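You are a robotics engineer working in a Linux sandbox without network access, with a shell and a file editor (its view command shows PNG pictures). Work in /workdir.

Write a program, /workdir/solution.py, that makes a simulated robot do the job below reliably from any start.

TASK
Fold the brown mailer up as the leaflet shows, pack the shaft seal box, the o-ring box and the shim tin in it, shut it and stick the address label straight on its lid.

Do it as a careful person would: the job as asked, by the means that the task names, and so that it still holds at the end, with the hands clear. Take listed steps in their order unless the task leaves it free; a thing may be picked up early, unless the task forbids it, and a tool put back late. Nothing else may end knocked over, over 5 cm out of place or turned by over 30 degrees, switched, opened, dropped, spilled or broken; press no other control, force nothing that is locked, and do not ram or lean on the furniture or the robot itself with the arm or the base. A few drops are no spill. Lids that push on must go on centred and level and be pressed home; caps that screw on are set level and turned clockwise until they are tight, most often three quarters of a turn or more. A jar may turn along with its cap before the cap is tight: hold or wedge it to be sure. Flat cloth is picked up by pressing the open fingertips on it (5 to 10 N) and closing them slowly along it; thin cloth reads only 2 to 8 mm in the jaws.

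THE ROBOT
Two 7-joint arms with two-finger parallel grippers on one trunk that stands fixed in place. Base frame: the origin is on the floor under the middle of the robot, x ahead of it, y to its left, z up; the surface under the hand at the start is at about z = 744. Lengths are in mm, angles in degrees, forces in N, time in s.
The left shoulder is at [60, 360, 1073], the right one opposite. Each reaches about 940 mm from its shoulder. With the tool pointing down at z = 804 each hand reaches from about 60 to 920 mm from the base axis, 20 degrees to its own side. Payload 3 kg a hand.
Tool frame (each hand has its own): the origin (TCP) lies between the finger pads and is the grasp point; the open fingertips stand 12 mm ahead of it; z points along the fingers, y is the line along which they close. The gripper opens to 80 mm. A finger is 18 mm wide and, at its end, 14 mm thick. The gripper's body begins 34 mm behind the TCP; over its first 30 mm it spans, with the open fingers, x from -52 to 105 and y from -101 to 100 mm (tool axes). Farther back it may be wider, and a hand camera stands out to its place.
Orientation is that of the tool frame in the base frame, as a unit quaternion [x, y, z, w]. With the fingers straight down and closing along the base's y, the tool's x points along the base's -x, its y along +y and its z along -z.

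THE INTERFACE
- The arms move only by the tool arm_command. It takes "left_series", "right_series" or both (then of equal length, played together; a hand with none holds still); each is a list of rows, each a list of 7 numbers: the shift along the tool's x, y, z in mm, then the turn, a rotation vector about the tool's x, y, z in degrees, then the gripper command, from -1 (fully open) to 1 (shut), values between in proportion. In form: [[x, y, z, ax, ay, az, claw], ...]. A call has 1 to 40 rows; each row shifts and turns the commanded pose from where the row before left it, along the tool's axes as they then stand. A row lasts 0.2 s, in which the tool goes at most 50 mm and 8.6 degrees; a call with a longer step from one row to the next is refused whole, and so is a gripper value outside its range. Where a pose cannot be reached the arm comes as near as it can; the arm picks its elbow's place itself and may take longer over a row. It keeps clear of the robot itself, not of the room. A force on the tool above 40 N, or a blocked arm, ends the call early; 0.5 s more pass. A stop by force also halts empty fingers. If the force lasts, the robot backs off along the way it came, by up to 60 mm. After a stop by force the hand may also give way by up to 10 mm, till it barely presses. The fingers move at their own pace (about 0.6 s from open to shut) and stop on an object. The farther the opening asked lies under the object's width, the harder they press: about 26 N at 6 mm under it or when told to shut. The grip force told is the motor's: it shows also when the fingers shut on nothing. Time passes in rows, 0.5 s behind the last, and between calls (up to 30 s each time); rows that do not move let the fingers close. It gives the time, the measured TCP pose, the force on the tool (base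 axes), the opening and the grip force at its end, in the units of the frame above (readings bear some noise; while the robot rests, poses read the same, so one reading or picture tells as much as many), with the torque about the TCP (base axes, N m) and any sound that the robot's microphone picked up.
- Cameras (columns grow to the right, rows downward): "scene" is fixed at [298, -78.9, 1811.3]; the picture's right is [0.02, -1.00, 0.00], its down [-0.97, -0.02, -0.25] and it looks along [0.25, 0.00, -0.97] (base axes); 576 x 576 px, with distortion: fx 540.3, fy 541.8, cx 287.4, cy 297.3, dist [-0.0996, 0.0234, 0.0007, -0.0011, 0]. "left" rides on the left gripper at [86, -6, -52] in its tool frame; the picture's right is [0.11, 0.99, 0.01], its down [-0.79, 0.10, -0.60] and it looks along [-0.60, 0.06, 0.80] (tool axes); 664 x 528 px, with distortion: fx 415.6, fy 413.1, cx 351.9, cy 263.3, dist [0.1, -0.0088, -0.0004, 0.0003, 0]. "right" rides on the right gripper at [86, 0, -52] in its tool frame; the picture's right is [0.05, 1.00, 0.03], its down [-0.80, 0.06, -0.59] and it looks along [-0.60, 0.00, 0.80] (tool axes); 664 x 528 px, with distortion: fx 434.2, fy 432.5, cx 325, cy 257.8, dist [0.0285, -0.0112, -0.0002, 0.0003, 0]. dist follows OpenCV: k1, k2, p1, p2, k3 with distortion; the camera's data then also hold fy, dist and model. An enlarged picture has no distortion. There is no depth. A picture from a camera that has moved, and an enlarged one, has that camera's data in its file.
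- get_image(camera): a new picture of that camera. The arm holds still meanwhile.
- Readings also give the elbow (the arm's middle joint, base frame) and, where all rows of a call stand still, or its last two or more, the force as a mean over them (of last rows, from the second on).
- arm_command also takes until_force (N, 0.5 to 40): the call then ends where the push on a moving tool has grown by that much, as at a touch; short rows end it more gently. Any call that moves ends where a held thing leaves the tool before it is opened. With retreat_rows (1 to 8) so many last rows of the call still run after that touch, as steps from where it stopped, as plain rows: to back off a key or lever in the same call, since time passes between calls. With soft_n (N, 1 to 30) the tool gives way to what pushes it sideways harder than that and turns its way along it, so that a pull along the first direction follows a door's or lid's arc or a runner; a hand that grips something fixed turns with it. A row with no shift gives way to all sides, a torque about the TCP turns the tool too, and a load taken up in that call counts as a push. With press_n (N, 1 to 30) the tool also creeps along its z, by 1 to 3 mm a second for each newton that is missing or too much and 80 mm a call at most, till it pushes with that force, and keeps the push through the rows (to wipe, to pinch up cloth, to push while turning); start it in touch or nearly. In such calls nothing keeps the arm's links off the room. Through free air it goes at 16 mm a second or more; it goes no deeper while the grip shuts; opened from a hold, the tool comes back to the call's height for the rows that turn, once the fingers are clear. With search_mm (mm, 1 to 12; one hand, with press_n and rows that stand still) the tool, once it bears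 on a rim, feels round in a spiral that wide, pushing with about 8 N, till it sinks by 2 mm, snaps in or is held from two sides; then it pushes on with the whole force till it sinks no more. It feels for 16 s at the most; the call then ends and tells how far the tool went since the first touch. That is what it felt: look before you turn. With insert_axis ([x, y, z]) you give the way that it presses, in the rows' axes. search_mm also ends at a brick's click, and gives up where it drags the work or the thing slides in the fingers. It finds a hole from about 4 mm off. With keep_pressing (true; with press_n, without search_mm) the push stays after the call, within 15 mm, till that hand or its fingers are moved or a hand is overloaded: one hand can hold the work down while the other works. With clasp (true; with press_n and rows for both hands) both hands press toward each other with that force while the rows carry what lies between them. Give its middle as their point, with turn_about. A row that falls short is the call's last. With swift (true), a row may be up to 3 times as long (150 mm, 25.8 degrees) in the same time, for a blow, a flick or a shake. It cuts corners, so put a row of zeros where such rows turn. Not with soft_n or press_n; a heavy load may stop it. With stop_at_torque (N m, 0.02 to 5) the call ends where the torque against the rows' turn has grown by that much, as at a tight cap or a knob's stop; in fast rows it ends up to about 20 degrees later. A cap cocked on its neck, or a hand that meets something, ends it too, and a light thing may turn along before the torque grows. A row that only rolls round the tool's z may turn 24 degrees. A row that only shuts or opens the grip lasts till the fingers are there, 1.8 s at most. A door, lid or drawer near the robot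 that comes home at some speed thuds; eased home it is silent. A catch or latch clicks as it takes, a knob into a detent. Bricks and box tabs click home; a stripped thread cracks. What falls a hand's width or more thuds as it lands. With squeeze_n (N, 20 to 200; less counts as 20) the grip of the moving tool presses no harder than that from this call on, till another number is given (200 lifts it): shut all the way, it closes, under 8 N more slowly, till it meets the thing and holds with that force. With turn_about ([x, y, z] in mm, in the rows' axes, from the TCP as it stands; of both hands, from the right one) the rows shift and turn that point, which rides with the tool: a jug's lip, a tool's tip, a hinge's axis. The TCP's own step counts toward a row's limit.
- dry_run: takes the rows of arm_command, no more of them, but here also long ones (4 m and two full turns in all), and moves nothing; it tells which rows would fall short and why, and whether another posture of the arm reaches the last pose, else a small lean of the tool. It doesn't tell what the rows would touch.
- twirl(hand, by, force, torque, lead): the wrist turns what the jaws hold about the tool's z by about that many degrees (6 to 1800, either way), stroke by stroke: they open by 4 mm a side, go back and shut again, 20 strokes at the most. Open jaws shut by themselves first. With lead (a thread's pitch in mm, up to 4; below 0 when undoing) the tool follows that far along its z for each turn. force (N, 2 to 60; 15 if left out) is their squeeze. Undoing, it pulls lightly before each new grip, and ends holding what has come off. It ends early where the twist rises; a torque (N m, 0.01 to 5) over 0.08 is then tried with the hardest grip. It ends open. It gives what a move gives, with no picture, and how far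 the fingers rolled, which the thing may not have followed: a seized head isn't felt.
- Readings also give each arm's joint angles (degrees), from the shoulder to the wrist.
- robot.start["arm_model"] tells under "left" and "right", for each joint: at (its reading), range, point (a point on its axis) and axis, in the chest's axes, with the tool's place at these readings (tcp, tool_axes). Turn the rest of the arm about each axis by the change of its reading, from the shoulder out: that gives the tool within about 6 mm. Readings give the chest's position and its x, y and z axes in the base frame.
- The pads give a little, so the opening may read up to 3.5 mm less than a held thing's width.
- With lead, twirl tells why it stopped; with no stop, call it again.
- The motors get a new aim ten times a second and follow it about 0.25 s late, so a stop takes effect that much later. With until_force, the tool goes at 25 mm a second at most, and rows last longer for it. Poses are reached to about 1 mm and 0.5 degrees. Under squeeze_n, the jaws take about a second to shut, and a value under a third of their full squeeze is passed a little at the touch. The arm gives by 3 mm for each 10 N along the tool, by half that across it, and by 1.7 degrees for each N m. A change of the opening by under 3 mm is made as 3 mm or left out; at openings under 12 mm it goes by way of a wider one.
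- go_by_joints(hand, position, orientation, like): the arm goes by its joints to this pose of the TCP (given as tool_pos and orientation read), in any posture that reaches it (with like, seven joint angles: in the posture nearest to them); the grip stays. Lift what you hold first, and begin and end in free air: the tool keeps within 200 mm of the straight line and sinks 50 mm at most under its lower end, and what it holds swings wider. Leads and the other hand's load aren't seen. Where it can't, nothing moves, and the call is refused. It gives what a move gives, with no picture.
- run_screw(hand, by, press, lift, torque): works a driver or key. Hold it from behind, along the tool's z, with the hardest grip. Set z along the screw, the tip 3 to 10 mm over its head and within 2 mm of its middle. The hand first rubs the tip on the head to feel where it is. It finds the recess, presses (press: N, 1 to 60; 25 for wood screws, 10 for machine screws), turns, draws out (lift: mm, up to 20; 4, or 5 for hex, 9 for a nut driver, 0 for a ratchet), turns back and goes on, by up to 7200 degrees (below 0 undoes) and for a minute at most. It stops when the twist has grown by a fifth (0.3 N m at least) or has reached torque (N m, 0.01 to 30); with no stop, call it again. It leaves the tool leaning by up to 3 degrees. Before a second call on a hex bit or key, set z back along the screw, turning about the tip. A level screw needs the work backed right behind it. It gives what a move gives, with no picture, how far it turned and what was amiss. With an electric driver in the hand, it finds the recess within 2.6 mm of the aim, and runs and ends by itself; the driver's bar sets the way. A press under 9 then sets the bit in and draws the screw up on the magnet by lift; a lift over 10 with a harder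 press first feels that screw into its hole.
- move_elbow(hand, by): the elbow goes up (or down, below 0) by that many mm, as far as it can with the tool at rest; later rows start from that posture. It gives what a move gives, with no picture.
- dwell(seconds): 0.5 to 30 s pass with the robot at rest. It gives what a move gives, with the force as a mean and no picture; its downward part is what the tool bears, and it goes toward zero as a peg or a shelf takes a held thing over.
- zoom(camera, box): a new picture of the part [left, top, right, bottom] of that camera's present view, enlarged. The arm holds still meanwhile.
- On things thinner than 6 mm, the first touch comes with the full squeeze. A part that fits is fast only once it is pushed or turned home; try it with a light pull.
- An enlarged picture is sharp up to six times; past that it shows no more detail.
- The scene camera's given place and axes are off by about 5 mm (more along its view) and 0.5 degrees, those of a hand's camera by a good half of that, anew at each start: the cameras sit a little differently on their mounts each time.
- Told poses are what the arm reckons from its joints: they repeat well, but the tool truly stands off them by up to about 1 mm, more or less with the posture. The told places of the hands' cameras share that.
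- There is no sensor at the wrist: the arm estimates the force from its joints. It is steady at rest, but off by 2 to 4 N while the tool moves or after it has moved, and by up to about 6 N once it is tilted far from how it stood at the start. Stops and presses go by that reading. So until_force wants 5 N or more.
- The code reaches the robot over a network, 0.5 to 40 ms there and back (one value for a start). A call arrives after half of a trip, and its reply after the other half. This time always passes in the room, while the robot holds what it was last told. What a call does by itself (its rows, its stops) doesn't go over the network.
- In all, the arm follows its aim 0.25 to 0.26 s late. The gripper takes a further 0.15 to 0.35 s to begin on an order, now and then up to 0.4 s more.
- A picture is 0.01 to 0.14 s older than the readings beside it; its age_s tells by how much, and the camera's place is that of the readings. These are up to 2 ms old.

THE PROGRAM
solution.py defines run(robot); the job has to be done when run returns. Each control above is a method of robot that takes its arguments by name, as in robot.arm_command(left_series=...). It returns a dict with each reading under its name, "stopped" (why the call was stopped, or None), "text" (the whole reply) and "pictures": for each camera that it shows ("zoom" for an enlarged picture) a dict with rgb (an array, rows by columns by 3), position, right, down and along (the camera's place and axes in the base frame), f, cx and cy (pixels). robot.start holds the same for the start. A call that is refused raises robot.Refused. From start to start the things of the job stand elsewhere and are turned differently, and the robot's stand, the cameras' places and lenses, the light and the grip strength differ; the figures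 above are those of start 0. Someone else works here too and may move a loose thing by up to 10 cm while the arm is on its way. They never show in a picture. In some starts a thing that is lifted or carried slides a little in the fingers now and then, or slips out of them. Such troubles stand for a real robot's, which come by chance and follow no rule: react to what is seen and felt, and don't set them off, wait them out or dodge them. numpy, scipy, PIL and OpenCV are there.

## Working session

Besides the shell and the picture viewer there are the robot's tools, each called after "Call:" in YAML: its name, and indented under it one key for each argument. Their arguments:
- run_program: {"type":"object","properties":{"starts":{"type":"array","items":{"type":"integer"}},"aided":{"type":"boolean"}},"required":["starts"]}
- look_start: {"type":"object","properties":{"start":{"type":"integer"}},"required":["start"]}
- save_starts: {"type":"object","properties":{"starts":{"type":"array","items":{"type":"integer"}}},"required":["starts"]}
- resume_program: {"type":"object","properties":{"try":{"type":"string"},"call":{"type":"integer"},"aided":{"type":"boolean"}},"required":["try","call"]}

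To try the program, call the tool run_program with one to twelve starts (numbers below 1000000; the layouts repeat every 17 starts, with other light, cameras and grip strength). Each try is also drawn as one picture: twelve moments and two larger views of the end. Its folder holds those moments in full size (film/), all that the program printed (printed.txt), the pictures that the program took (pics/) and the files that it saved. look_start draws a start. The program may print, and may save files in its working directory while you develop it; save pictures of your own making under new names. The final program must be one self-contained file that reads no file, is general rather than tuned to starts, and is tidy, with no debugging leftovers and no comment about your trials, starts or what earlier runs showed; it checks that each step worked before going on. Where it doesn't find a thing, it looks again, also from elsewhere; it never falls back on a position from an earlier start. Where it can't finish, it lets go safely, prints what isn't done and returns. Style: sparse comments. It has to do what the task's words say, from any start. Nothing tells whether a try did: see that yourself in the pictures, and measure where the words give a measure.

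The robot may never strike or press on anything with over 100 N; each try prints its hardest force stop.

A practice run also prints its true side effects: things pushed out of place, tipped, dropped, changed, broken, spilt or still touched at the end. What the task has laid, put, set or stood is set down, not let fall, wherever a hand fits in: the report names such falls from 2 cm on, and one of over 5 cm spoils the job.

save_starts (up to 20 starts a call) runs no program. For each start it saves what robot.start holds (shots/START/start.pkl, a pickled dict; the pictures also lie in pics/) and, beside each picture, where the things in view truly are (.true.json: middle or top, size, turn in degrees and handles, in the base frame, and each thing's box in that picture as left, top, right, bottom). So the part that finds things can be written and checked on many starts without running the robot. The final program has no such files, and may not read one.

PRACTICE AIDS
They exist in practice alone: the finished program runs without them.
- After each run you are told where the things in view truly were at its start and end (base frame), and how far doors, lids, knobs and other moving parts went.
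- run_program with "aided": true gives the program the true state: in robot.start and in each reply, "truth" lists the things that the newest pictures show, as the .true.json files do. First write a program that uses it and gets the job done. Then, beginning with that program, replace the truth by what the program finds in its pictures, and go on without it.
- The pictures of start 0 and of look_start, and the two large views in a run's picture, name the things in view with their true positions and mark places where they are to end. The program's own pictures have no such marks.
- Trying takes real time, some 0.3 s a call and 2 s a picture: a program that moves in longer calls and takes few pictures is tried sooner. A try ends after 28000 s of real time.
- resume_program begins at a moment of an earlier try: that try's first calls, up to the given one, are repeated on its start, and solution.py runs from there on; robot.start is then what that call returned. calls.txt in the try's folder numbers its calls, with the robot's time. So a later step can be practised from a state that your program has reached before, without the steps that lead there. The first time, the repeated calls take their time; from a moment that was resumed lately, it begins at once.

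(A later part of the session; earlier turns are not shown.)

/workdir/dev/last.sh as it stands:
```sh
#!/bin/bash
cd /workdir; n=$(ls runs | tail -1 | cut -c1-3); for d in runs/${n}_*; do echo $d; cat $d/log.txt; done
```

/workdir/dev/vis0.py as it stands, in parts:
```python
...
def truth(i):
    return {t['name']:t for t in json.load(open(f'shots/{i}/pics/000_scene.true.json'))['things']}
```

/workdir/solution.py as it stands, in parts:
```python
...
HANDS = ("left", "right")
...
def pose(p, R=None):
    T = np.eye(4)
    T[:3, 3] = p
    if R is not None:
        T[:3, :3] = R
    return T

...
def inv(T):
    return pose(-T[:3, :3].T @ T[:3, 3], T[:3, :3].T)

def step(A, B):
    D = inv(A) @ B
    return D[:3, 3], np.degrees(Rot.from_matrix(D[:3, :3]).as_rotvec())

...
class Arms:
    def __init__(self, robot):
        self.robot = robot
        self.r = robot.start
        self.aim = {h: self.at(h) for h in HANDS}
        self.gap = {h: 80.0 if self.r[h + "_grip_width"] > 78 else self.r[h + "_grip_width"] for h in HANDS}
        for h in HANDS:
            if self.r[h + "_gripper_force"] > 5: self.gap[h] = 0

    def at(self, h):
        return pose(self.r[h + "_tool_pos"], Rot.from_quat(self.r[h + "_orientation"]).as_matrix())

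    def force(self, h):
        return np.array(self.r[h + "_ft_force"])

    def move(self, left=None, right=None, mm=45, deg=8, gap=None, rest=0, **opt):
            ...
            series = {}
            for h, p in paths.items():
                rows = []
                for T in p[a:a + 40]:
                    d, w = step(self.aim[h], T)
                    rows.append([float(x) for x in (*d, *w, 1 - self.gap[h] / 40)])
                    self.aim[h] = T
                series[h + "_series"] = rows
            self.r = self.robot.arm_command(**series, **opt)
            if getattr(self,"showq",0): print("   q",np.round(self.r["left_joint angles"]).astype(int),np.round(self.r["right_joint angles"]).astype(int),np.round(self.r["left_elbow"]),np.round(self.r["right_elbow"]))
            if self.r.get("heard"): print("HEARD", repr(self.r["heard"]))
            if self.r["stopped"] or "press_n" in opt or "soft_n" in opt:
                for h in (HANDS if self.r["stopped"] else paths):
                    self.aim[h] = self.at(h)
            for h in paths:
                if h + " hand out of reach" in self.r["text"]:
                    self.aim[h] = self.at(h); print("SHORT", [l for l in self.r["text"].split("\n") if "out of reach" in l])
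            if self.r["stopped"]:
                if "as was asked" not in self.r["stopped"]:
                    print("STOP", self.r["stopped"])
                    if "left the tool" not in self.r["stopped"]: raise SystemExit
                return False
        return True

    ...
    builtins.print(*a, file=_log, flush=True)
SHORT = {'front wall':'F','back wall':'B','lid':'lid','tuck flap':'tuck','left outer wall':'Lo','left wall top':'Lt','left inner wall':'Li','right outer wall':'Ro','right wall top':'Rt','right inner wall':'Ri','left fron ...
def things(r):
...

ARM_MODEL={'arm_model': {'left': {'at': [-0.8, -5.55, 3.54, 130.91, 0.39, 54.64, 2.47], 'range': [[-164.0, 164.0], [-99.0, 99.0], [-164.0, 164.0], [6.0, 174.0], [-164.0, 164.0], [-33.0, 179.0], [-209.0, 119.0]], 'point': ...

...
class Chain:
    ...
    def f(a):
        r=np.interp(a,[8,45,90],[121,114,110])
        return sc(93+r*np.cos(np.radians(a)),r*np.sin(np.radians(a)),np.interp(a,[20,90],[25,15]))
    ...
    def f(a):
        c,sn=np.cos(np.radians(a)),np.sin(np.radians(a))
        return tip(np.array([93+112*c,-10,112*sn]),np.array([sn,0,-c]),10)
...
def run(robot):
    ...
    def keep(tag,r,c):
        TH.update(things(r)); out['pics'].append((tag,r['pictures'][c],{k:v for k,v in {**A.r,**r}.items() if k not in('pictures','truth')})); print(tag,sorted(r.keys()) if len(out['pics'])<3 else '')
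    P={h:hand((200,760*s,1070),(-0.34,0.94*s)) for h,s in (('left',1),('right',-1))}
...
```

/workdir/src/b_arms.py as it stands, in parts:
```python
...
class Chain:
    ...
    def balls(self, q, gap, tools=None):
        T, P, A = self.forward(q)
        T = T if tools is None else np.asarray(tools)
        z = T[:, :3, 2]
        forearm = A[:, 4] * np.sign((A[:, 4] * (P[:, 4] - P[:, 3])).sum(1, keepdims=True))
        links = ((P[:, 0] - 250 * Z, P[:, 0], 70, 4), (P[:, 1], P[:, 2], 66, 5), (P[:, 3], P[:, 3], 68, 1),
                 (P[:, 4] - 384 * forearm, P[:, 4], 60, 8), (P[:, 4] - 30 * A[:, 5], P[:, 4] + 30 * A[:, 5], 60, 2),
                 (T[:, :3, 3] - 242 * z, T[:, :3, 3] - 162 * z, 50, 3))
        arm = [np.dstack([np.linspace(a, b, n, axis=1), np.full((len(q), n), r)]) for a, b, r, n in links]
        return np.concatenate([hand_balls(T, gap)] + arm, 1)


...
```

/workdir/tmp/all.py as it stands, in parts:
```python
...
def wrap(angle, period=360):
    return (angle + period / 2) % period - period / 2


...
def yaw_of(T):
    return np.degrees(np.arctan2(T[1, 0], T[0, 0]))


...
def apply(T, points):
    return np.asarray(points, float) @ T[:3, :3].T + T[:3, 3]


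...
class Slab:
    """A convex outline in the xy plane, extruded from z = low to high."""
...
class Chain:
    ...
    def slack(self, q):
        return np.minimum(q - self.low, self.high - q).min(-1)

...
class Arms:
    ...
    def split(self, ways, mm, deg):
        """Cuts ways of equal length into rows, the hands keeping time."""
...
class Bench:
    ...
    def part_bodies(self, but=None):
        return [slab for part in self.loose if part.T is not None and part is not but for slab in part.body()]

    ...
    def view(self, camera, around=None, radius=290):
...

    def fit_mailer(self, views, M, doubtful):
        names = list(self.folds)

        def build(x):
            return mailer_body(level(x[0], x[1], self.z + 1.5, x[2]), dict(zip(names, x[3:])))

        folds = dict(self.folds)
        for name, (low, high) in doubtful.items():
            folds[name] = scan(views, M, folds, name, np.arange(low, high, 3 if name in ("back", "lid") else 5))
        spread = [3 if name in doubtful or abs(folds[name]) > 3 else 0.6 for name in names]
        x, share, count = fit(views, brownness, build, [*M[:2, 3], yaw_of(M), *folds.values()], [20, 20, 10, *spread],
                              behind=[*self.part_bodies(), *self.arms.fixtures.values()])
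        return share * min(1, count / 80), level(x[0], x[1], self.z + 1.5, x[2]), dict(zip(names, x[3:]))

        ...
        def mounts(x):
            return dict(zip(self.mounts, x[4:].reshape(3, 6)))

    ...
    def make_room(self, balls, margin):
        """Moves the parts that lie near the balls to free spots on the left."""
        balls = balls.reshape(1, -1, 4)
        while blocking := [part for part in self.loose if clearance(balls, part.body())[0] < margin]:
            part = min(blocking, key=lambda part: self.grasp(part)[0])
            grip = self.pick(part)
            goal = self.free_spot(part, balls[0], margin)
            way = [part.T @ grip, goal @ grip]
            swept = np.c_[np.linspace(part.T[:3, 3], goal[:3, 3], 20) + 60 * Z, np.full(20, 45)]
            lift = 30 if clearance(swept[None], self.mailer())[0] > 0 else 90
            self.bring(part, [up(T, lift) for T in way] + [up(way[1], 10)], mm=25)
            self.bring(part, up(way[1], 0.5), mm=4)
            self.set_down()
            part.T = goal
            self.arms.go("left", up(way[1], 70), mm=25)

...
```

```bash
        for role in (WORKER, HOLDER)[:1 if self.held is not None else 2]:
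            self.rest(role)
        self.bench.folds.update({name: angles[0] for name, angles in expected.items()})
        self.bench.look({name: angles[1:] for name, angles in expected.items()})
E
python3 - <<'E'
s=open('/workdir/src/e_bench.py').read()
s=s.replace("""        self.note_feeder()

    def note_feeder""","""        self.note_feeder()
        self.first_places = [part.T for part in self.parts]

    def note_feeder""")
open('/workdir/src/e_bench.py','w').write(s)
E
cat > src/f_job.py <<'E'


# ---------------------------------------------------------------- the job

def require(condition, failure):
    if not condition:
        raise Trouble(failure)


def slide(bench, route):
    """Slides the flat blank, caged between two fingertips, as far along the route as one cage reaches."""
    arms, options = bench.arms, []
    cameras = ((1, 0), (-1, 0), (0, 1), (0, -1))

    def worth(cost):
        count = np.argmax(np.r_[cost, np.inf] > max(12, min(cost[0] + 2, 25)))
        return count - 0.1 * cost[:max(count, 1)].mean(), count

    for cage in CAGES:
        tips = {}
        for h, corner in zip(HANDS, cage):
            tips[h] = corner, max(cameras, key=lambda camera: worth(
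                arms.strain({h: route @ cage_tip(corner, camera, 2)}, {h: 0})[0]
                + 3 - 3 * OUTWARD[h] * route[:, 1, :2] @ camera))
        tools = {h: route @ cage_tip(*tips[h], 2) for h in HANDS}
        cost = arms.strain(tools, dict.fromkeys(HANDS, 0))[0]
        cost += sum(100 * (bench.depth(T[:, :3, 3]) < 0) for T in tools.values())
        cost += 60 * (0.6 - unit((tools["left"] - tools["right"])[:, :3, 3])[:, 1]).clip(0)
        options.append((worth(cost), tips))
    (_, count), tips = max(options, key=lambda option: option[0])
    require(count > 1, "there is no way to slide the blank")

    def at(frames, play, height):
        return {h: up(np.reshape(frames, (-1, 4, 4)) @ cage_tip(*tips[h], play), height) for h in HANDS}

    bench.make_room(np.vstack([hand_balls(T, 0) for T in at(route[:count], 7, 0).values()]), 12)
    bench.stand_back()
    for h, T in at(route[0], 7, 90).items():
        bench.travel(h, T[0], 0)
    bench.look()
    if np.abs(np.concatenate(step(bench.M, route[0]))).max() > 6:
        return
    arms.move(at(bench.M, 7, 12), mm=30)
    arms.move(at(bench.M, 7, -1.5), mm=3, rest=1)
    arms.move(at([bench.M, *route[1:count]], 2, -1.5), mm=5, deg=2)
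    bench.M = route[count - 1]
    arms.move(at(bench.M, 6, 0), mm=3)
    arms.move(at(bench.M, 6, 110), mm=30)
    bench.look()


def raise_front_wall(bench, attempt):
    script = front_script(128 + 4 * attempt)
    plans = []
    for side in (1, -1):
        lip = pose((55 * side, -121.5, 0))
        places = [bench.table @ level(-25, y, 1.5, yaw) @ inv(lip) for y in range(-300, 400, 20)
                  for yaw in (-100, -90, -80)]
        moments = key_moments(script, side)
        plans.append((*bench.best_place(moments, [M for M in places if M[1, 3] > -130]), side, lip, moments))
    goal, _, side, lip, moments = min(plans, key=lambda plan: plan[1])
    for _ in range(6):
        offset, turn = step(bench.M, goal)
        if np.linalg.norm(offset) < 15 and abs(turn[2]) < 5 and -35 < bench.depth((bench.M @ lip)[:3, 3]) < -18:
            break
        route = bench.route(goal)
        bench.clear_for(route, moments, 40)
        slide(bench, route)
    else:
        raise Trouble("the blank does not come to the table's edge")
    crew = Crew(bench, side)
    bench.stand_back()
    crew.play(script)
    crew.check({"front": (75, 0, 110)})
    require(bench.folds["front"] > 60, "the front wall does not stand")


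def front_holder(bench, script):
    """The crew for which a script, played with the front wall in the holder's grip, is easier."""
    costs = {side: bench.best_place(key_moments(script, side))[1] for side in (1, -1)}
    return Crew(bench, min(costs, key=costs.get))


def raise_back_wall(bench, attempt):
    folds = bench.folds
    plan = back_lift_script(folds["front"]) + back_over_script(42, 155)
    crew = front_holder(bench, plan)
    if folds["back"] < 25:
        crew.take(lambda: front_grip(folds["front"]), plan)
        crew.play(back_lift_script(crew.front))
        crew.check({"back": (42, 0, 90)})
        require(folds["back"] > 25, "the back wall did not come up")
    crew.play(back_over_script(min(folds["back"], 80), 155 + 3 * attempt))
    crew.check({"back": (88, 20, 125), "lid": (9, -15, 50), "front": (folds["front"], 40, 110)})
    require(78 < folds["back"] < 100, "the back wall does not stand")


def fold_side(bench, attempt, side):
    folds, crew = bench.folds, Crew(bench, side)
    second = folds["side", -side] > 80
    foot = -94 if second else -226
    front = 90 if second else 87
    plan = ear_script(-1, 88) + ear_script(1, 88) + side_script(front, foot) + roll_script(48)
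    crew.take(lambda: front_grip(folds["front"]), plan)
    crew.play([hold(arc(front_grip, crew.front, front) + [up(front_grip(front), -4)], mm=5, rest=1)])
    folds["front"] = front
    if second and folds["lid"] > -6:
        crew.play(lid_back_script(folds["lid"]))
        folds["lid"] = -12
    for end, name, wall in ((-1, "front ear", min(front, 89)), (1, "back ear", 88)):
        if folds[name, side] < 65:
            crew.play(ear_script(end, wall))
    crew.check({"back": (84, 66, 100), "lid": (folds["lid"], -35, 25),
                ("front ear", side): (84, 0, 130), ("back ear", side): (84, 0, 130)})
    require(min(folds["front ear", side], folds["back ear", side]) > 65, "an ear is not folded in")
    if folds["side", side] < 28:
        crew.play(side_script(front, foot))
        crew.check({("side", side): (48, 0, 95)})
        require(folds["side", side] > 28, "the side wall did not come up")
    bench.arms.heard = ""
    crew.play(roll_script(folds["side", side]))
    for _ in range(3):
        crew.play(LOCK_SCRIPT)
        if "click" in bench.arms.heard:
            break
    crew.play(UNLOCK_SCRIPT)
    folds.update({(name, side): 90 for name in ("front ear", "back ear", "rim")}, front=90)
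    crew.leave(front_grip(90))
    crew.check({"back": (88, 75, 100), ("side", side): (90, 30, 95), ("liner", side): (90, -50, 95)})
    require(folds["side", side] > 82 and folds["liner", side] > 70, "the side wall is not locked")


def crease_tuck(bench, attempt):
    folds = bench.folds
    plan = tuck_script(folds["lid"], folds["tuck"], 142)
    crew = front_holder(bench, [hold(SIDE_GRIP)] + plan)
    crew.take(lambda: SIDE_GRIP, plan)
    crew.play([hold(up(SIDE_GRIP, -4))] + tuck_script(folds["lid"] + folds["back"] - 88, folds["tuck"], 142 + 6 * attempt))
    crew.leave(SIDE_GRIP)
    crew.check({"lid": (-72, -105, 10), "tuck": (78, 0, 125)})
    require(folds["tuck"] > 65 and folds["lid"] < -50, "the tuck flap is not creased")


def crease_wing(bench, attempt, side):
    folds, crew = bench.folds, Crew(bench, side)
    crew.take(lambda: SIDE_GRIP, wing_script(folds["lid"], 160))
    crew.play([hold(up(SIDE_GRIP, -4))] + wing_script(folds["lid"] + folds["back"] - 88, 160 + 3 * attempt))
    crew.leave(SIDE_GRIP)
    crew.check({"lid": (folds["lid"], -105, -40), ("wing", side): (88, 0, 125)})
    require(folds["wing", side] > 80, "a wing of the lid is not creased")


def pack(bench, attempt, part):
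    rings, seal, tin = bench.parts
    slots = {rings: (31, 6, 0), seal: (-27, 56.5 - seal.size[:2].mean() / 2, 4),
             tin: (-27, 55.5 - seal.size[:2].mean() - tin.size[1] / 2, 4)}
    x, y, play = slots[part]
    grip = bench.pick(part)
    start = part.T @ grip
    over = hand((x, y - play, 95))
    height = bench.z + 125
    bench.bring(part, up(start, 30), mm=25)
    aside = bench.M @ hand((-150, -60, 110))
    bench.bring(part, [up(start, height - start[2, 3]), aside, bench.M @ over], mm=35)
    bench.look()
    bench.bring(part, bench.M @ np.array([over, hand((x, y - play, 36))]), mm=20)
    bench.bring(part, bench.M @ np.array([hand((x, y - play, 21.5)), hand((x, y, 21.5))]), mm=5, rest=1)
    bench.set_down()
    bench.arms.go("left", bench.M @ np.array([hand((x, y, 80)), hand((x, 0, 130))]), mm=25)
    bench.arms.go("left", bench.gaze(bench.M[:3, 3], -bench.M[:2, 1], -22, 260), gap=80)
    require(part.find([bench.view("left")], apply(bench.M, 1.5 * Z), (130, 130), bench.mailer(), 3),
            f"the {part.name} is not seen in the mailer")
    require((np.abs(apply(inv(bench.M), part.T[:3, 3])[:2]) < (70, 45)).all(), f"the {part.name} is not in the mailer")
    bench.loose.remove(part)


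def shut_lid(bench, attempt):
    folds, crew = bench.folds, Crew(bench, 1)
    crew.take(lambda: SIDE_GRIP, shut_script(folds["lid"]) + label_script(label_swivel(bench)))
    crew.play([hold(up(SIDE_GRIP, -4))] + shut_script(folds["lid"] + folds["back"] - 88))
    folds.update({"back": 90, "tuck": 90, ("wing", 1): 90, ("wing", -1): 90})
    crew.check({"lid": (90, -30, 92)})
    require(folds["lid"] + folds["back"] > 177, "the lid is not shut")


def label_swivel(bench):
    """How far the hand turns about its closing line to reach the feeder."""
    swivels = np.arange(0, 56, 5)
    chain, cost = bench.arms.chain["right"], swivels / 20
    for y, z, away in ((-28, 7, 0), (-28, 7, 50), (0, 100, 0)):
        q, miss = chain.solve([bench.label.T @ back(label_hand(0, y, z, swivel), away) for swivel in swivels])
        room = clearance(chain.balls(q, 46), [bench.arms.fixtures["stand"]])
        cost += (15 - chain.slack(q)).clip(0) + miss + (15 - room).clip(0)
    return swivels[cost.argmin()]


def stick_label(bench, attempt):
    arms, label, h = bench.arms, bench.label, "right"
    bench.stand_back()
    before, views = label.T, []
    for camera in ((0, -1), (-1, -0.3)):
        bench.travel(h, bench.gaze(before[:3, 3], camera, 0, 230), 80)
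        views.append(bench.view(h))
    require(label.find(views, before[:3, 3], (170, 170), lift=3), "the label is not on its feeder")
    if label.T[:3, 0] @ before[:3, 0] < 0:
        label.T = label.T @ level(0, 0, 0, 180)
    bench.note_feeder()
    swivel = label_swivel(bench)

    def at(y, z):
        return label.T @ label_hand(0, y, z, swivel)

    bench.travel(h, up(back(at(-28, 7), 50), 10), 46)
    del arms.fixtures["label"]
    feeder = arms.fixtures.pop("feeder")
    arms.go(h, [back(at(-28, 7), 40), at(-28, 7)], mm=12)
    for gap, y, z in ((12, -28, 7), (12, -23, 14), (0, -23, 14)):
        arms.go(h, at(y, z), gap=gap, mm=4, rest=3)
    arms.go(h, at(-3, 64), mm=5, rest=1)
    arms.go(h, at(0, 110), mm=25)
    arms.fixtures["feeder"] = feeder
    Crew(bench, 1).play(label_script(swivel))
    bench.stand_back()
    bench.look()
    top = apply(bench.M, (20, 0, 64.5))
    bench.travel(h, bench.gaze(top, (0, -1), -15, 240), 80)
    require(label.find([bench.view(h), bench.view("left")], top, (120, 120), lift=1), "the label is not on the lid")


def let_go(bench):
    arms = bench.arms
    for h in HANDS:
        if arms.gap[h] == 0 and arms.width(h) > 1:
            arms.go(h, gap=arms.width(h) + 20, rest=3, squeeze_n=200)
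    bench.stand_back()


def plan(bench):
    return [("find the things", lambda bench, attempt: bench.survey()),
            ("raise the front wall", raise_front_wall),
            ("raise the back wall", raise_back_wall),
            ("fold and lock the right side", fold_side, 1),
            ("fold and lock the left side", fold_side, -1),
            ("crease the tuck flap", crease_tuck),
            ("crease the left wing", crease_wing, -1),
            ("crease the right wing", crease_wing, 1),
            *[(f"pack the {part.name}", pack, part) for part in bench.parts],
            ("shut the lid", shut_lid),
            ("stick the label on", stick_label)]


def persist(bench, name, action, *details):
    for attempt in range(3):
        try:
            if attempt:
                let_go(bench)
                if bench.table is not None:
                    bench.look()
            return action(bench, attempt, *details)
        except Trouble as trouble:
            print(f"Trying to {name}: {trouble}")
    raise Stuck


def run(robot):
    bench = Bench(robot)
    steps = plan(bench)
    try:
        while steps:
            persist(bench, *steps[0])
            steps.pop(0)
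    except Stuck:
        print("Not done:", "; ".join(name for name, *_ in steps))
    let_go(bench)
E
python3 - <<'E'
s=open('/workdir/src/e_bench.py').read()
s=s.replace("        self.grip = grip()\n","        self.grip, self.front = grip(), bench.folds[\"front\"]\n")
s=s.replace("        _, self.M, self.folds = best\n","        self.M = best[1]\n        self.folds.update(best[2])\n")
open('/workdir/src/e_bench.py','w').write(s)
E
cat > dev/fake.py <<'E'
exec(open('/workdir/dev/vt.py').read())
import json,os
class Fake:
    class Refused(Exception): pass
def truth_of(i):
    T={}
    for j in (i,i+17,i+34):
        for f in glob.glob(f'/workdir/shots/{j}/pics/*.true.json'): T.update({t['name']:t for t in json.load(open(f))['things']})
    return T
def bench_of(i):
    r=Fake(); r.start=pickle.load(open(f'/workdir/shots/{i}/start.pkl','rb')); r.get_image=lambda camera:r.start
    b=Bench(r); T=truth_of(i); m=T['brown mailer']; b.M=level(*m['centre'],m['yaw']); b.z=b.arms.table=m['centre'][2]-1.5
    w=b.bare=b.view('scene'); b.table,free=find_table(w,b.z); b.free=free; free=468
    b.arms.fixtures["leaflet"] = (block(330, 1600, -20, 0, 200), b.table @ pose(free * X, rot(Y, -54)) @ pose(165 * X))
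    for p in b.parts: t=T[p.name]; p.T=level(*t['centre'][:2],b.z,t['yaw']); p.size=np.array(t['size'])
    t=T['address label']; b.label.T=level(*t['centre'],t['yaw']); b.note_feeder(); b.first_places=[p.T for p in b.parts]
    return b
P=lambda M:'(%.0f,%.0f,%.0f)'%(M[0,3],M[1,3],yaw_of(M))
E
cat > tmp/t4.py <<'E'
exec(open('/workdir/dev/fake.py').read())
for i in map(int,sys.argv[1:]):
    b=bench_of(i); t0=time.time(); s='%d edge %.0f/%.0f free %d M%s'%(i,np.linalg.norm(b.table[:2,3]),yaw_of(b.table),b.free,P(b.M))
    plans=[]
    for side in (1,-1):
        lip = pose((55 * side, -121.5, 0))
        places = [b.table @ level(-25, y, 1.5, yaw) @ inv(lip) for y in range(-300, 400, 20) for yaw in (-100, -90, -80)]
        plans.append((*b.best_place(key_moments(front_script(128),side), [M for M in places if M[1, 3] > -130]),side))
    b.M,c,side=min(plans,key=lambda p:p[1]); s+=' F%+d%s%.0f'%(side,P(b.M),c); b.folds['front']=75
    def go(tag,script,sides):
        global s
        plans=[(*b.best_place(key_moments(script,side)),side) for side in sides]
        b.M,c,side=min(plans,key=lambda p:p[1]); s+=' %s%+d%s%.0f'%(tag,side,P(b.M),c)
    go('B',[hold(front_grip(75))]+back_lift_script(75)+back_over_script(42,155),(1,-1)); b.folds['back']=88
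    for side,foot in ((1,-226),(-1,-94)):
        go('S',[hold(front_grip(88))]+ear_script(-1, 88) + ear_script(1, 88) + side_script(88, foot) + roll_script(48),(side,))
        b.folds.update({(n,side):90 for n in ('front ear','back ear','side','rim','liner')})
    go('T',[hold(SIDE_GRIP)]+tuck_script(-12,0,142),(1,-1)); b.folds.update(lid=-72,tuck=78)
    for side in(-1,1): go('W',[hold(SIDE_GRIP)]+wing_script(-72,160),(side,))
    sw=label_swivel(b); go('Sh',[hold(SIDE_GRIP)]+shut_script(-72)+label_script(sw),(1,))
    print(s,'sw',sw,'%.0fs'%(time.time()-t0),flush=True)
E
export OMP_NUM_THREADS=1 OPENBLAS_NUM_THREADS=1; (python3 tmp/t4.py 0 1 2 3 4 5 6 7 > tmp/o1 2>&1 & python3 tmp/t4.py 8 9 10 11 12 13 14 15 16 > tmp/o2 2>&1; wait); cat tmp/o1 tmp/o2
```

```text
0 edge 358/-6 free 474 M(491,-153,-80) F-1(451,-125,-86)153 B+1(470,-110,-75)442 S+1(560,10,-90)347 S-1(560,10,-90)343 T+1(560,10,-90)70 W-1(560,10,-90)70 W+1(560,10,-90)70 Sh+1(590,70,-120)316 sw 0 9s
1 edge 282/-5 free 296 M(491,109,-174) F+1(398,119,-105)154 B-1(398,119,-105)441 S+1(500,130,-90)346 S-1(560,10,-90)347 T+1(560,10,-90)70 W-1(560,10,-90)70 W+1(560,10,-90)70 Sh+1(470,160,-120)317 sw 55 8s
2 edge 368/7 free 460 M(507,47,-101) F+1(472,35,-92)153 B-1(500,70,-90)442 S+1(500,130,-90)346 S-1(560,130,-105)346 T+1(560,130,-105)71 W-1(560,130,-105)72 W+1(560,130,-105)71 Sh+1(560,130,-120)315 sw 35 7s
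3 edge 252/-6 free 584 M(557,-10,43) F+1(360,19,-106)156 B-1(410,130,-105)444 S+1(500,130,-90)346 S-1(530,-20,-90)347 T+1(530,-20,-90)70 W-1(530,-20,-90)70 W+1(530,-20,-90)70 Sh+1(560,100,-120)317 sw 0 7s
4 edge 264/0 free 676 M(380,-17,-104) F+1(368,-7,-100)164 B-1(410,70,-105)443 S+1(470,100,-90)346 S-1(530,-50,-90)347 T+1(530,-50,-90)70 W-1(530,-50,-90)70 W+1(530,10,-90)73 Sh+1(560,70,-120)316 sw 0 7s
5 edge 314/1 free 472 M(452,-5,-112) F+1(418,0,-99)153 B-1(440,40,-105)443 S+1(500,100,-90)346 S-1(560,10,-90)346 T+1(560,10,-90)70 W-1(560,10,-90)70 W+1(620,70,-90)73 Sh+1(590,70,-120)316 sw 0 8s
6 edge 340/10 free 390 M(525,-54,-77) F+1(453,-5,-90)153 B-1(470,40,-75)443 S+1(470,40,-75)345 S-1(530,-20,-90)346 T+1(530,-20,-90)70 W-1(530,-20,-90)70 W+1(530,-20,-105)73 Sh+1(560,100,-120)317 sw 0 7s
7 edge 370/13 free 472 M(514,74,-38) F+1(473,61,-87)153 B-1(473,61,-87)441 S+1(500,190,-90)347 S-1(530,220,-105)346 T+1(530,220,-105)71 W-1(530,220,-90)72 W+1(530,220,-90)71 Sh+1(530,220,-120)315 sw 15 7s
8 edge 318/7 free 472 M(427,191,-91) F+1(398,223,-93)158 B-1(440,190,-105)443 S+1(530,220,-90)346 S-1(500,250,-105)347 T+1(500,250,-105)71 W-1(500,250,-90)72 W+1(530,220,-90)73 Sh+1(530,220,-120)315 sw 25 6s
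9 edge 286/-15 free 466 M(428,21,-133) F+1(404,31,-105)153 B-1(440,40,-105)442 S+1(500,70,-90)346 S-1(560,10,-90)346 T+1(560,10,-90)70 W-1(560,10,-90)70 W+1(560,10,-90)70 Sh+1(560,100,-120)316 sw 0 9s
10 edge 404/-4 free 456 M(544,-34,-107) F-1(500,-30,-94)153 B+1(500,-30,-94)440 S+1(500,70,-90)346 S-1(560,10,-90)346 T+1(560,10,-90)70 W-1(560,10,-90)70 W+1(560,40,-90)73 Sh+1(560,100,-120)316 sw 0 7s
11 edge 402/-25 free 340 M(562,-6,-120) F-1(563,10,-105)153 B+1(590,70,-120)444 S+1(620,100,-90)346 S-1(620,100,-90)343 T-1(620,100,-90)70 W-1(620,100,-90)70 W+1(620,100,-90)70 Sh+1(590,100,-120)316 sw 25 5s
12 edge 310/-14 free 474 M(430,-71,-106) F+1(413,-22,-104)154 B+1(440,-50,-75)442 S+1(530,40,-90)347 S-1(590,40,-90)346 T+1(590,40,-90)70 W-1(590,40,-90)70 W+1(590,40,-90)70 Sh+1(590,70,-120)316 sw 15 9s
13 edge 402/-2 free 482 M(561,-80,-61) F-1(496,-72,-92)153 B+1(530,-50,-90)442 S+1(560,10,-90)346 S-1(560,10,-90)343 T+1(560,10,-90)70 W-1(560,10,-90)70 W+1(560,40,-90)73 Sh+1(560,-110,-90)315 sw 0 7s
14 edge 374/-11 free 454 M(509,-57,-81) F-1(478,-45,-91)153 B-1(530,40,-90)443 S+1(530,70,-90)345 S-1(590,70,-90)346 T-1(590,70,-90)70 W-1(590,70,-90)70 W+1(590,70,-90)70 Sh+1(590,70,-120)315 sw 0 7s
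15 edge 350/13 free 458 M(474,74,-68) F+1(453,56,-87)153 B-1(470,100,-90)442 S+1(500,190,-90)346 S-1(530,220,-105)346 T+1(530,220,-105)71 W-1(530,220,-90)72 W+1(530,220,-90)70 Sh+1(530,220,-120)315 sw 0 6s
16 edge 432/14 free 484 M(581,110,-67) F+1(518,138,-86)153 B-1(518,138,-86)440 S+1(500,190,-90)346 S-1(530,220,-105)346 T+1(530,220,-105)71 W-1(530,220,-90)72 W+1(530,220,-90)71 Sh+1(530,220,-120)315 sw 0 5s
```

```bash
cd /workdir && sed -i 's/P\[:, 0\] - 250 \* Z, P\[:, 0\], 70, 4/P[:, 0] - 200 * Z, P[:, 0], 70, 3/' src/b_arms.py; export OMP_NUM_THREADS=1 OPENBLAS_NUM_THREADS=1; (python3 tmp/t4.py 0 1 2 3 4 5 6 7 > tmp/o1 2>&1 & python3 tmp/t4.py 8 9 10 12 13 14 15 16 > tmp/o2 2>&1; wait); cat tmp/o1 tmp/o2 | sed 's/free [0-9]* //; s/W-1.*Sh/Sh/'
```

```text
0 edge 358/-6 M(491,-153,-80) F-1(451,-125,-86)1 B+1(470,-110,-75)1 S+1(560,10,-90)2 S-1(560,10,-90)-2 T+1(560,10,-90)-2 Sh+1(590,70,-120)3 sw 0 8s
1 edge 282/-5 M(491,109,-174) F+1(402,159,-105)6 B-1(440,160,-90)1 S+1(500,160,-90)1 S-1(530,220,-105)1 T+1(530,220,-105)-1 Sh+1(530,220,-120)2 sw 55 8s
2 edge 368/7 M(507,47,-101) F+1(472,35,-92)0 B-1(500,70,-90)1 S+1(500,160,-90)1 S-1(560,160,-105)1 T+1(560,160,-105)-1 Sh+1(560,160,-120)2 sw 35 7s
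3 edge 252/-6 M(557,-10,43) F+1(360,19,-106)6 B-1(410,130,-105)3 S+1(500,130,-90)1 S-1(500,-50,-90)2 T+1(500,-50,-90)-2 Sh+1(530,130,-120)3 sw 0 7s
4 edge 264/0 M(380,-17,-104) F+1(368,-7,-100)19 B-1(410,130,-90)5 S+1(500,130,-90)1 S-1(500,-80,-90)2 T-1(500,-80,-90)-2 Sh+1(530,100,-120)3 sw 0 7s
5 edge 314/1 M(452,-5,-112) F+1(418,0,-99)1 B-1(440,40,-105)1 S+1(500,130,-90)1 S-1(560,10,-90)1 T+1(560,10,-90)-2 Sh+1(560,130,-120)2 sw 0 7s
6 edge 340/10 M(525,-54,-77) F+1(453,-5,-90)1 B-1(470,40,-75)1 S+1(500,100,-90)1 S-1(560,10,-90)1 T+1(560,10,-90)-2 Sh+1(560,100,-120)3 sw 0 8s
7 edge 370/13 M(514,74,-38) F+1(473,61,-87)0 B-1(473,61,-87)-1 S+1(500,190,-90)1 S-1(530,220,-105)1 T+1(530,220,-105)-1 Sh+1(530,220,-120)2 sw 15 7s
8 edge 318/7 M(427,191,-91) F+1(410,124,-93)6 B-1(410,130,-105)2 S+1(530,250,-90)2 S-1(500,250,-105)1 T+1(500,250,-105)-1 Sh+1(530,220,-120)2 sw 25 6s
9 edge 286/-15 M(428,21,-133) F+1(415,70,-105)1 B-1(415,70,-105)-1 S+1(500,70,-90)1 S-1(560,10,-90)1 T+1(560,10,-90)-2 Sh+1(560,100,-120)3 sw 0 8s
10 edge 404/-4 M(544,-34,-107) F-1(500,-30,-94)0 B-1(500,70,-90)1 S+1(500,70,-90)-2 S-1(560,10,-90)1 T+1(560,10,-90)-2 Sh+1(590,70,-120)3 sw 0 7s
12 edge 310/-14 M(430,-71,-106) F+1(417,-3,-104)1 B-1(440,40,-105)1 S+1(500,70,-90)1 S-1(590,40,-90)1 T+1(590,40,-90)-2 Sh+1(590,70,-120)3 sw 15 9s
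13 edge 402/-2 M(561,-80,-61) F-1(496,-72,-92)1 B+1(530,-20,-90)1 S+1(530,40,-90)1 S-1(560,10,-90)1 T+1(560,10,-90)-2 Sh+1(560,-110,-90)2 sw 0 7s
14 edge 374/-11 M(509,-57,-81) F-1(478,-45,-91)0 B-1(530,40,-90)1 S+1(530,100,-90)1 S-1(590,70,-90)1 T-1(590,70,-90)-2 Sh+1(590,70,-120)2 sw 0 7s
15 edge 350/13 M(474,74,-68) F+1(453,56,-87)0 B-1(470,130,-90)1 S+1(500,190,-90)1 S-1(530,160,-105)2 T+1(530,160,-105)-1 Sh+1(530,220,-120)3 sw 0 6s
16 edge 432/14 M(581,110,-67) F+1(518,138,-86)1 B-1(518,138,-86)-2 S+1(530,250,-90)1 S-1(530,250,-105)1 T-1(530,250,-90)0 Sh+1(530,220,-120)3 sw 0 6s
```

```bash
cd /workdir && cat > dev/hook.py <<'E'


# ======== development hook ========
import builtins, pickle, base64, traceback, time as _time
np.set_printoptions(precision=1, suppress=True, linewidth=250)
_log = open('log.txt', 'w'); _moves = open('moves.txt', 'w')
def print(*a): builtins.print(*a, file=_log, flush=True)
TN = {'front':'front wall','back':'back wall','lid':'lid','tuck':'tuck flap'}; SN = {'front':'F','back':'B','lid':'L','tuck':'T'}
for _s,_n in ((1,'right'),(-1,'left')):
    for a,b,c in (('front ear','front ear','fe'),('back ear','back ear','be'),('wing','lid wing','w'),('side','outer wall','s'),('rim','wall top','r'),('liner','inner wall','i')):
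        TN[a,_s] = _n+' '+b; SN[a,_s] = c+_n[0].upper()
class Proxy:
    def __init__(s, robot):
        s.r = robot; s.start = dict(robot.start); s.Refused = robot.Refused; s.n = 0; s.truth = {}; s.t = 0; s.eat(robot.start)
    def eat(s, r):
        t = r.get('truth') or []
        for x in (t['things'] if isinstance(t, dict) else t): s.truth[x['name']] = {**x, 'n': s.n}
        s.t = r.get('time', s.t)
    def __getattr__(s, name):
        def call(**k):
            r = getattr(s.r, name)(**k); s.n += 1; s.eat(r)
            if r.get('heard'): print('  #%d heard' % s.n, r['heard'])
            if r.get('stopped'): print('  #%d STOP' % s.n, r['stopped'][:150])
            if 'out of reach' in r['text']: print('  #%d SHORT' % s.n, [l[:200] for l in r['text'].split('\n') if 'out of reach' in l], np.round(r['left_joint angles']), np.round(r['right_joint angles']))
            if 'left_tool_pos' in r:
                Mi = np.eye(4) if B.M is None else inv(B.M); o = ''
                for h in HANDS:
                    T = pose(r[h+'_tool_pos'], Rotation.from_quat(r[h+'_orientation']).as_matrix())
                    o += ' %s%s f%s g%.0f j%.0f' % (h[0].upper() if h+'_series' in k or k.get('hand')==h else h[0], I(apply(Mi@T, 12*Z)), I(Mi[:3,:3]@r[h+'_ft_force']), r[h+'_grip_width'], B.arms.chain[h].slack(np.array(r[h+'_joint angles'])))
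                m = s.truth.get('brown mailer'); f = s.folds(s.n)
                if m and m['n']==s.n: o += ' M%s/%.0f t%s' % (I(apply(Mi, m['centre'])), wrap(m['yaw']+yaw_of(Mi)), m['tilt'])
                last = getattr(s, 'last', None) if 'last' in s.__dict__ else {}
                o += ' ' + ' '.join('%s%.0f' % (SN[k], v) for k, v in f.items() if abs(v-last.get(k,0)) > 1.5)
                s.last = {**last, **{k:v for k,v in f.items() if abs(v-last.get(k,0)) > 1.5}}
                builtins.print('#%d %s%s' % (s.n, '' if name=='arm_command' else name, o), file=_moves, flush=True)
            return r
        return call
    def folds(s, since):
        return {k: s.truth['brown mailer '+v]['now'] for k, v in TN.items() if s.truth.get('brown mailer '+v, {'n':-9})['n'] >= since}
def I(v): return '(' + ','.join('%.0f' % x for x in v) + ')'
def PM(M): return I([*M[:2,3], yaw_of(M)])
LOOKS = []; VIEWS = []
def wrap_method(cls, name):
    def deco(f):
        old = getattr(cls, name); setattr(cls, name, lambda self, *a, **k: f(old, self, *a, **k))
    return deco
@wrap_method(Bench, 'view')
def _(old, b, *a, **k):
    v = old(b, *a, **k); v.n = R.n; VIEWS.append(dict(n=R.n, camera=v.camera, mount=b.mounts[v.camera], white=b.white[v.camera], balls=v.balls)); return v
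@wrap_method(Bench, 'fit_mailer')
def _(old, b, *a, **k):
    r = old(b, *a, **k); b.shares.append(r[0]); return r
@wrap_method(Bench, 'look')
def _(old, b, doubtful=None):
    n0, v0, M0, f0 = R.n, len(VIEWS), b.M, dict(b.folds); b.shares = []
    try: old(b, doubtful)
    finally:
        tf = R.folds(n0); m = R.truth.get('brown mailer'); o = ''
        LOOKS.append(dict(n=n0, views=VIEWS[v0:], M=M0, folds=f0, doubtful=doubtful, z=b.z, true=tf, m=m, behind=[*b.part_bodies(), *b.arms.fixtures.values()][:0], result=(b.M, dict(b.folds))))
        if m and m['n'] >= n0:
            e = np.r_[apply(inv(b.M), m['centre'])[:2], wrap(m['yaw']-yaw_of(b.M))]
            if np.abs(e).max() > 1.5 or m['tilt']: o += ' ERR%s t%s' % (e, m['tilt'])
        mv = np.concatenate(step(M0, b.M))[[0,1,5]]
        if np.abs(mv).max() > 2: o += ' moved' + I(mv)
        for k, v in b.folds.items():
            bad = k in tf and abs(tf[k]-v) > (12 if k[0] in ('rim','liner') else 4)
            if k in (doubtful or {}) or bad: o += ' %s%.0f' % (SN[k], v) + ('/%.0f' % tf[k] if k in tf else '') + '!'*bool(bad)
        if o or min(b.shares or [0]) < 0.8: print('  #%d look %s%s' % (n0, ','.join('%.2f' % x for x in b.shares), o))
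@wrap_method(Thing, 'find')
def _(old, t, views, *a, **k):
    ok = old(t, views, *a, **k); tr = R.truth.get(t.name); o = ''
    if ok and tr:
        e = np.r_[apply(t.T, t.size[2]/2*Z) - tr['centre'], wrap(yaw_of(t.T)-tr['yaw'], t.period or 1e-3)]; es = t.size - tr['size']
        if np.abs(e).max() > 2 or np.abs(es).max() > 2: o = 'err %s size %s' % (I(e), I(es))
    if o or not ok: print('  #%d find %s %s %s' % (R.n, t.name, ok, o))
    return ok
@wrap_method(Bench, 'route')
def _(old, b, goal):
    if PM(goal) != getattr(b, 'last_goal', ''): print('  #%d route %s -> %s' % (R.n, PM(b.M), PM(goal)))
    b.last_goal = PM(goal); return old(b, goal)
@wrap_method(Bench, 'free_spot')
def _(old, b, part, *a):
    T = old(b, part, *a); print('  #%d aside %s %s -> %s' % (R.n, part.name, PM(part.T), PM(T))); return T
def dump(b):
    S = {k: getattr(b, k, None) for k in ('mounts','white','z','M','table','folds','first_places')}
    S['things'] = [(t.T, t.size) for t in b.parts+[b.label]]; S['loose'] = [p in b.loose for p in b.parts]
    S['arms'] = dict(aim=b.arms.aim, gap=b.arms.gap, table=b.arms.table)
    S['fix'] = {k: (v[0].corners, v[1]) for k, v in b.arms.fixtures.items()}
    S['start'] = {k: R.start[k] for k in ('arm_model','chest position','chest axes')}; S['n'] = R.n
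    S['reading'] = {k: v for k, v in b.arms.reading.items() if k not in ('pictures','truth')}
    return S
_persist = persist
def persist(bench, name, *a):
    i = [s[0] for s in _plan(bench)].index(name)
    print('[%d] #%d t%.0f %s' % (i, R.n, R.t, name))
    pickle.dump({**dump(bench), 'step': i}, open('state_%d.pkl' % i, 'wb'))
    if i > LAST: raise SystemExit
    return _persist(bench, name, *a)
_plan, _run, _Bench = plan, run, Bench
def run(robot):
    global R, B, plan, Bench
    R = Proxy(robot); first = 0
    if STATE:
        S = pickle.loads(base64.b64decode(STATE)); R.n = S['n']; first = S['step']
        R.start = {**S['reading'], **R.start, **S['start']}; R.start['pictures'] = R.get_image(camera='scene')['pictures']
    B = _Bench(R); Bench = lambda robot: B
    if STATE:
        for k in ('mounts','white','z','M','table','folds','first_places'): setattr(B, k, S[k])
        for t, (T, size) in zip(B.parts+[B.label], S['things']): t.T, t.size = T, size
        B.loose = [p for p, l in zip(B.parts, S['loose']) if l]; B.arms.__dict__.update(S['arms'])
        B.arms.fixtures = {k: (Slab(c[:, :2], c[:,2].min(), c[:,2].max(), 50), T) for k, (c, T) in S['fix'].items()}
        B.bare = B.view('scene')
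    plan = lambda b: _plan(b)[first:]
    t0 = _time.time()
    try: _run(R)
    except SystemExit: pass
    except BaseException: print(traceback.format_exc()[-900:])
    print('end #%d t%.0f cpu %.0f real %.0f' % (R.n, R.t, _time.process_time(), _time.time()-t0))
    pickle.dump(dict(looks=LOOKS, views=VIEWS), open('looks.pkl', 'wb'))
E
cat > dev/build.py <<'E'
import sys,glob,base64,pickle
# build.py final | LAST [try step]
src=''.join(open(f).read() for f in sorted(glob.glob('/workdir/src/*.py')))
if sys.argv[1]!='final':
    st=None
    if len(sys.argv)>2:
        raw=open(glob.glob(f'/workdir/runs/{sys.argv[2]}/state_{sys.argv[3]}.pkl')[0],'rb').read(); st=base64.b64encode(raw); print('resume at call',pickle.loads(raw)['n'])
    src+=f'\nLAST={sys.argv[1]}\nSTATE={st!r}\n'+open('/workdir/dev/hook.py').read()
compile(src,'solution.py','exec'); open('/workdir/solution.py','w').write(src)
E
python3 dev/build.py 2; python3 -m pyflakes solution.py 2>&1 | head
```

```text
python3.13: No module named pyflakes
```

Call:
run_program:
  starts: [14]
  aided: true

```text
start 14: the program ran to its end; ended at 294 s after 180 calls; force stops 3, the hardest at 70 N; side effects: none; picture: runs/067_start14/film.png
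truly, at the start (base frame, mm): brown mailer middle [509.0, -57.0, 746.0], turned -81.0 degrees; shaft seal box middle [648.0, 323.0, 754.0], turned 12.0 degrees; brown mailer inside top [512.0, -56.0, 747.0], turned -81.0 degrees; o-ring box middle [796.0, 110.0, 752.0], turned 170.0 degrees; shim tin middle [636.0, 228.0, 753.0], turned 161.0 degrees; address label middle [618.0, -300.0, 819.0], turned -106.0 degrees; label feeder middle [656.0, -311.0, 782.0], turned -106.0 degrees; brown mailer right inner wall middle [539.0, -249.0, 746.0], turned to 0.0 degrees (shut 90.0, open 0.0); brown mailer right wall top middle [533.0, -215.0, 746.0], turned to 0.0 degrees (shut 90.0, open 0.0); brown mailer right outer wall middle [528.0, -180.0, 746.0], turned to -0.0 degrees (shut 90.0, open 0.0); brown mailer right back ear middle [615.0, -158.0, 746.0], turned to 0.0 degrees (shut 90.0, open 0.0); brown mailer right front ear middle [439.0, -186.0, 746.0], turned to -0.0 degrees (shut 90.0, open 0.0); brown mailer right lid wing middle [703.0, -133.0, 746.0], turned to 0.0 degrees (shut 90.0, open 0.0); brown mailer back wall middle [598.0, -43.0, 746.0], turned to -0.0 degrees (shut 90.0, open 0.0); brown mailer left inner wall middle [478.0, 135.0, 746.0], turned to 0.0 degrees (shut 90.0, open 0.0); brown mailer front wall middle [419.0, -71.0, 746.0], turned to 0.0 degrees (shut 90.0, open 0.0)
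truly, at the end (base frame, mm): brown mailer middle [500.0, -44.0, 746.0], turned -88.0 degrees; shaft seal box middle [648.0, 323.0, 754.0], turned 12.0 degrees; brown mailer inside top [504.0, -44.0, 747.0], turned -88.0 degrees; o-ring box middle [782.0, 201.0, 752.0], turned 171.0 degrees; shim tin middle [636.0, 228.0, 753.0], turned 161.0 degrees; address label middle [618.0, -300.0, 819.0], turned -106.0 degrees; brown mailer left inner wall middle [492.0, 150.0, 746.0], turned to 0.0 degrees (shut 90.0, open 0.0); brown mailer right inner wall middle [508.0, -238.0, 746.0], turned to 0.0 degrees (shut 90.0, open 0.0); label feeder middle [656.0, -311.0, 782.0], turned -106.0 degrees; brown mailer left wall top middle [493.0, 116.0, 746.0], turned to 0.0 degrees (shut 90.0, open 0.0); brown mailer right wall top middle [507.0, -204.0, 746.0], turned to 0.0 degrees (shut 90.0, open 0.0); brown mailer left outer wall middle [495.0, 81.0, 746.0], turned to 0.0 degrees (shut 90.0, open 0.0); brown mailer right outer wall middle [505.0, -169.0, 746.0], turned to -0.0 degrees (shut 90.0, open 0.0); brown mailer right front ear middle [416.0, -164.0, 746.0], turned to 0.0 degrees (shut 90.0, open 0.0); brown mailer left front ear middle [406.0, 68.0, 746.0], turned to 0.0 degrees (shut 90.0, open 0.0); brown mailer left back ear middle [584.0, 76.0, 746.0], turned to 0.0 degrees (shut 90.0, open 0.0)
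truly, parts that move: brown mailer right inner wall turns from 90 (shut) to 0 (open) degrees: 0 at the start, 0 to 0 on the way, 0 at the end; brown mailer right wall top turns from 90 (shut) to 0 (open) degrees: 0 at the start, 0 to 0 on the way, 0 at the end; brown mailer right outer wall turns from 90 (shut) to 0 (open) degrees: -0 at the start, -0 to -0 on the way, -0 at the end; brown mailer right back ear turns from 90 (shut) to 0 (open) degrees: 0 at the start, 0 to 0 on the way, 0 at the end; brown mailer right front ear turns from 90 (shut) to 0 (open) degrees: -0 at the start, -0 to -0 on the way, 0 at the end; brown mailer right lid wing turns from 90 (shut) to 0 (open) degrees: 0 at the start, 0 to 0 on the way, 0 at the end; brown mailer back wall turns from 90 (shut) to 0 (open) degrees: -0 at the start, -0 to -0 on the way, -0 at the end; brown mailer left inner wall turns from 90 (shut) to 0 (open) degrees: 0 at the start, 0 to 0 on the way, 0 at the end
```

```bash
cd /workdir && dev/last.sh
```

```text
runs/067_start14
[0] #0 t0 find the things
  #26 find o-ring box False 
  #31 find o-ring box False 
  #33 find o-ring box False 
  #36 find o-ring box False 
  #39 find o-ring box True err (1,-3,1,0) size (4,3,1)
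  #40 find shaft seal box True err (3,1,-1,3) size (2,2,-1)
  #40 find shim tin True err (262,-290,-0,-0) size (2,2,0)
[1] #40 t68 raise the front wall
  #40 route (509,-57,-81) -> (484,-46,-91)
  #43 find o-ring box False 
  #48 find o-ring box False 
  #50 find o-ring box False 
  #54 find o-ring box False 
  #57 find o-ring box True err (2,-2,1,5) size (4,3,1)
  #60 find o-ring box False 
  #65 find o-ring box False 
  #67 find o-ring box False 
  #70 find o-ring box False 
  #73 find o-ring box True err (-0,-4,1,0) size (4,3,1)
  #77 find o-ring box False 
  #82 find o-ring box False 
  #85 find o-ring box False 
  #88 find o-ring box False 
  #91 find o-ring box True err (1,-3,1,0) size (4,3,1)
  #95 find o-ring box False 
  #100 find o-ring box False 
  #102 find o-ring box False 
  #105 find o-ring box True err (-3,-3,1,0) size (4,3,1)
  #110 aside o-ring box (793,107,-10) -> (780,200,-10)
  #126 STOP stopped in row 3 (right hand): the force on the tool passed its limit at 50 N (the readings are from after the stop); the commanded pose is now the me
Trying to raise the front wall: the arm was stopped: stopped in row 3 (right hand): the force on the tool passed its limit at 50 N (the readings are from after the stop); the commanded pose is now the measured one
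  #130 look 0.97 moved(-1,6,2)
  #145 look 0.90 moved(-2,9,1)
  #158 STOP stopped in row 6 (right hand): the force on the tool passed its limit at 40 N (the readings are from after the stop); the commanded pose is now the me
Trying to raise the front wall: the arm was stopped: stopped in row 6 (right hand): the force on the tool passed its limit at 40 N (the readings are from after the stop); the commanded pose is now the measured one
  #175 STOP stopped in row 3 (right hand): the force on the tool passed its limit at 70 N (the readings are from after the stop); the commanded pose is now the me
Trying to raise the front wall: the arm was stopped: stopped in row 3 (right hand): the force on the tool passed its limit at 70 N (the readings are from after the stop); the commanded pose is now the measured one
Not done: raise the front wall; raise the back wall; fold and lock the right side; fold and lock the left side; crease the tuck flap; crease the left wing; crease the right wing; pack the o-ring box; pack the shaft seal box; pack the shim tin; shut the lid; stick the label on
end #180 t294 cpu 22 real 276
```

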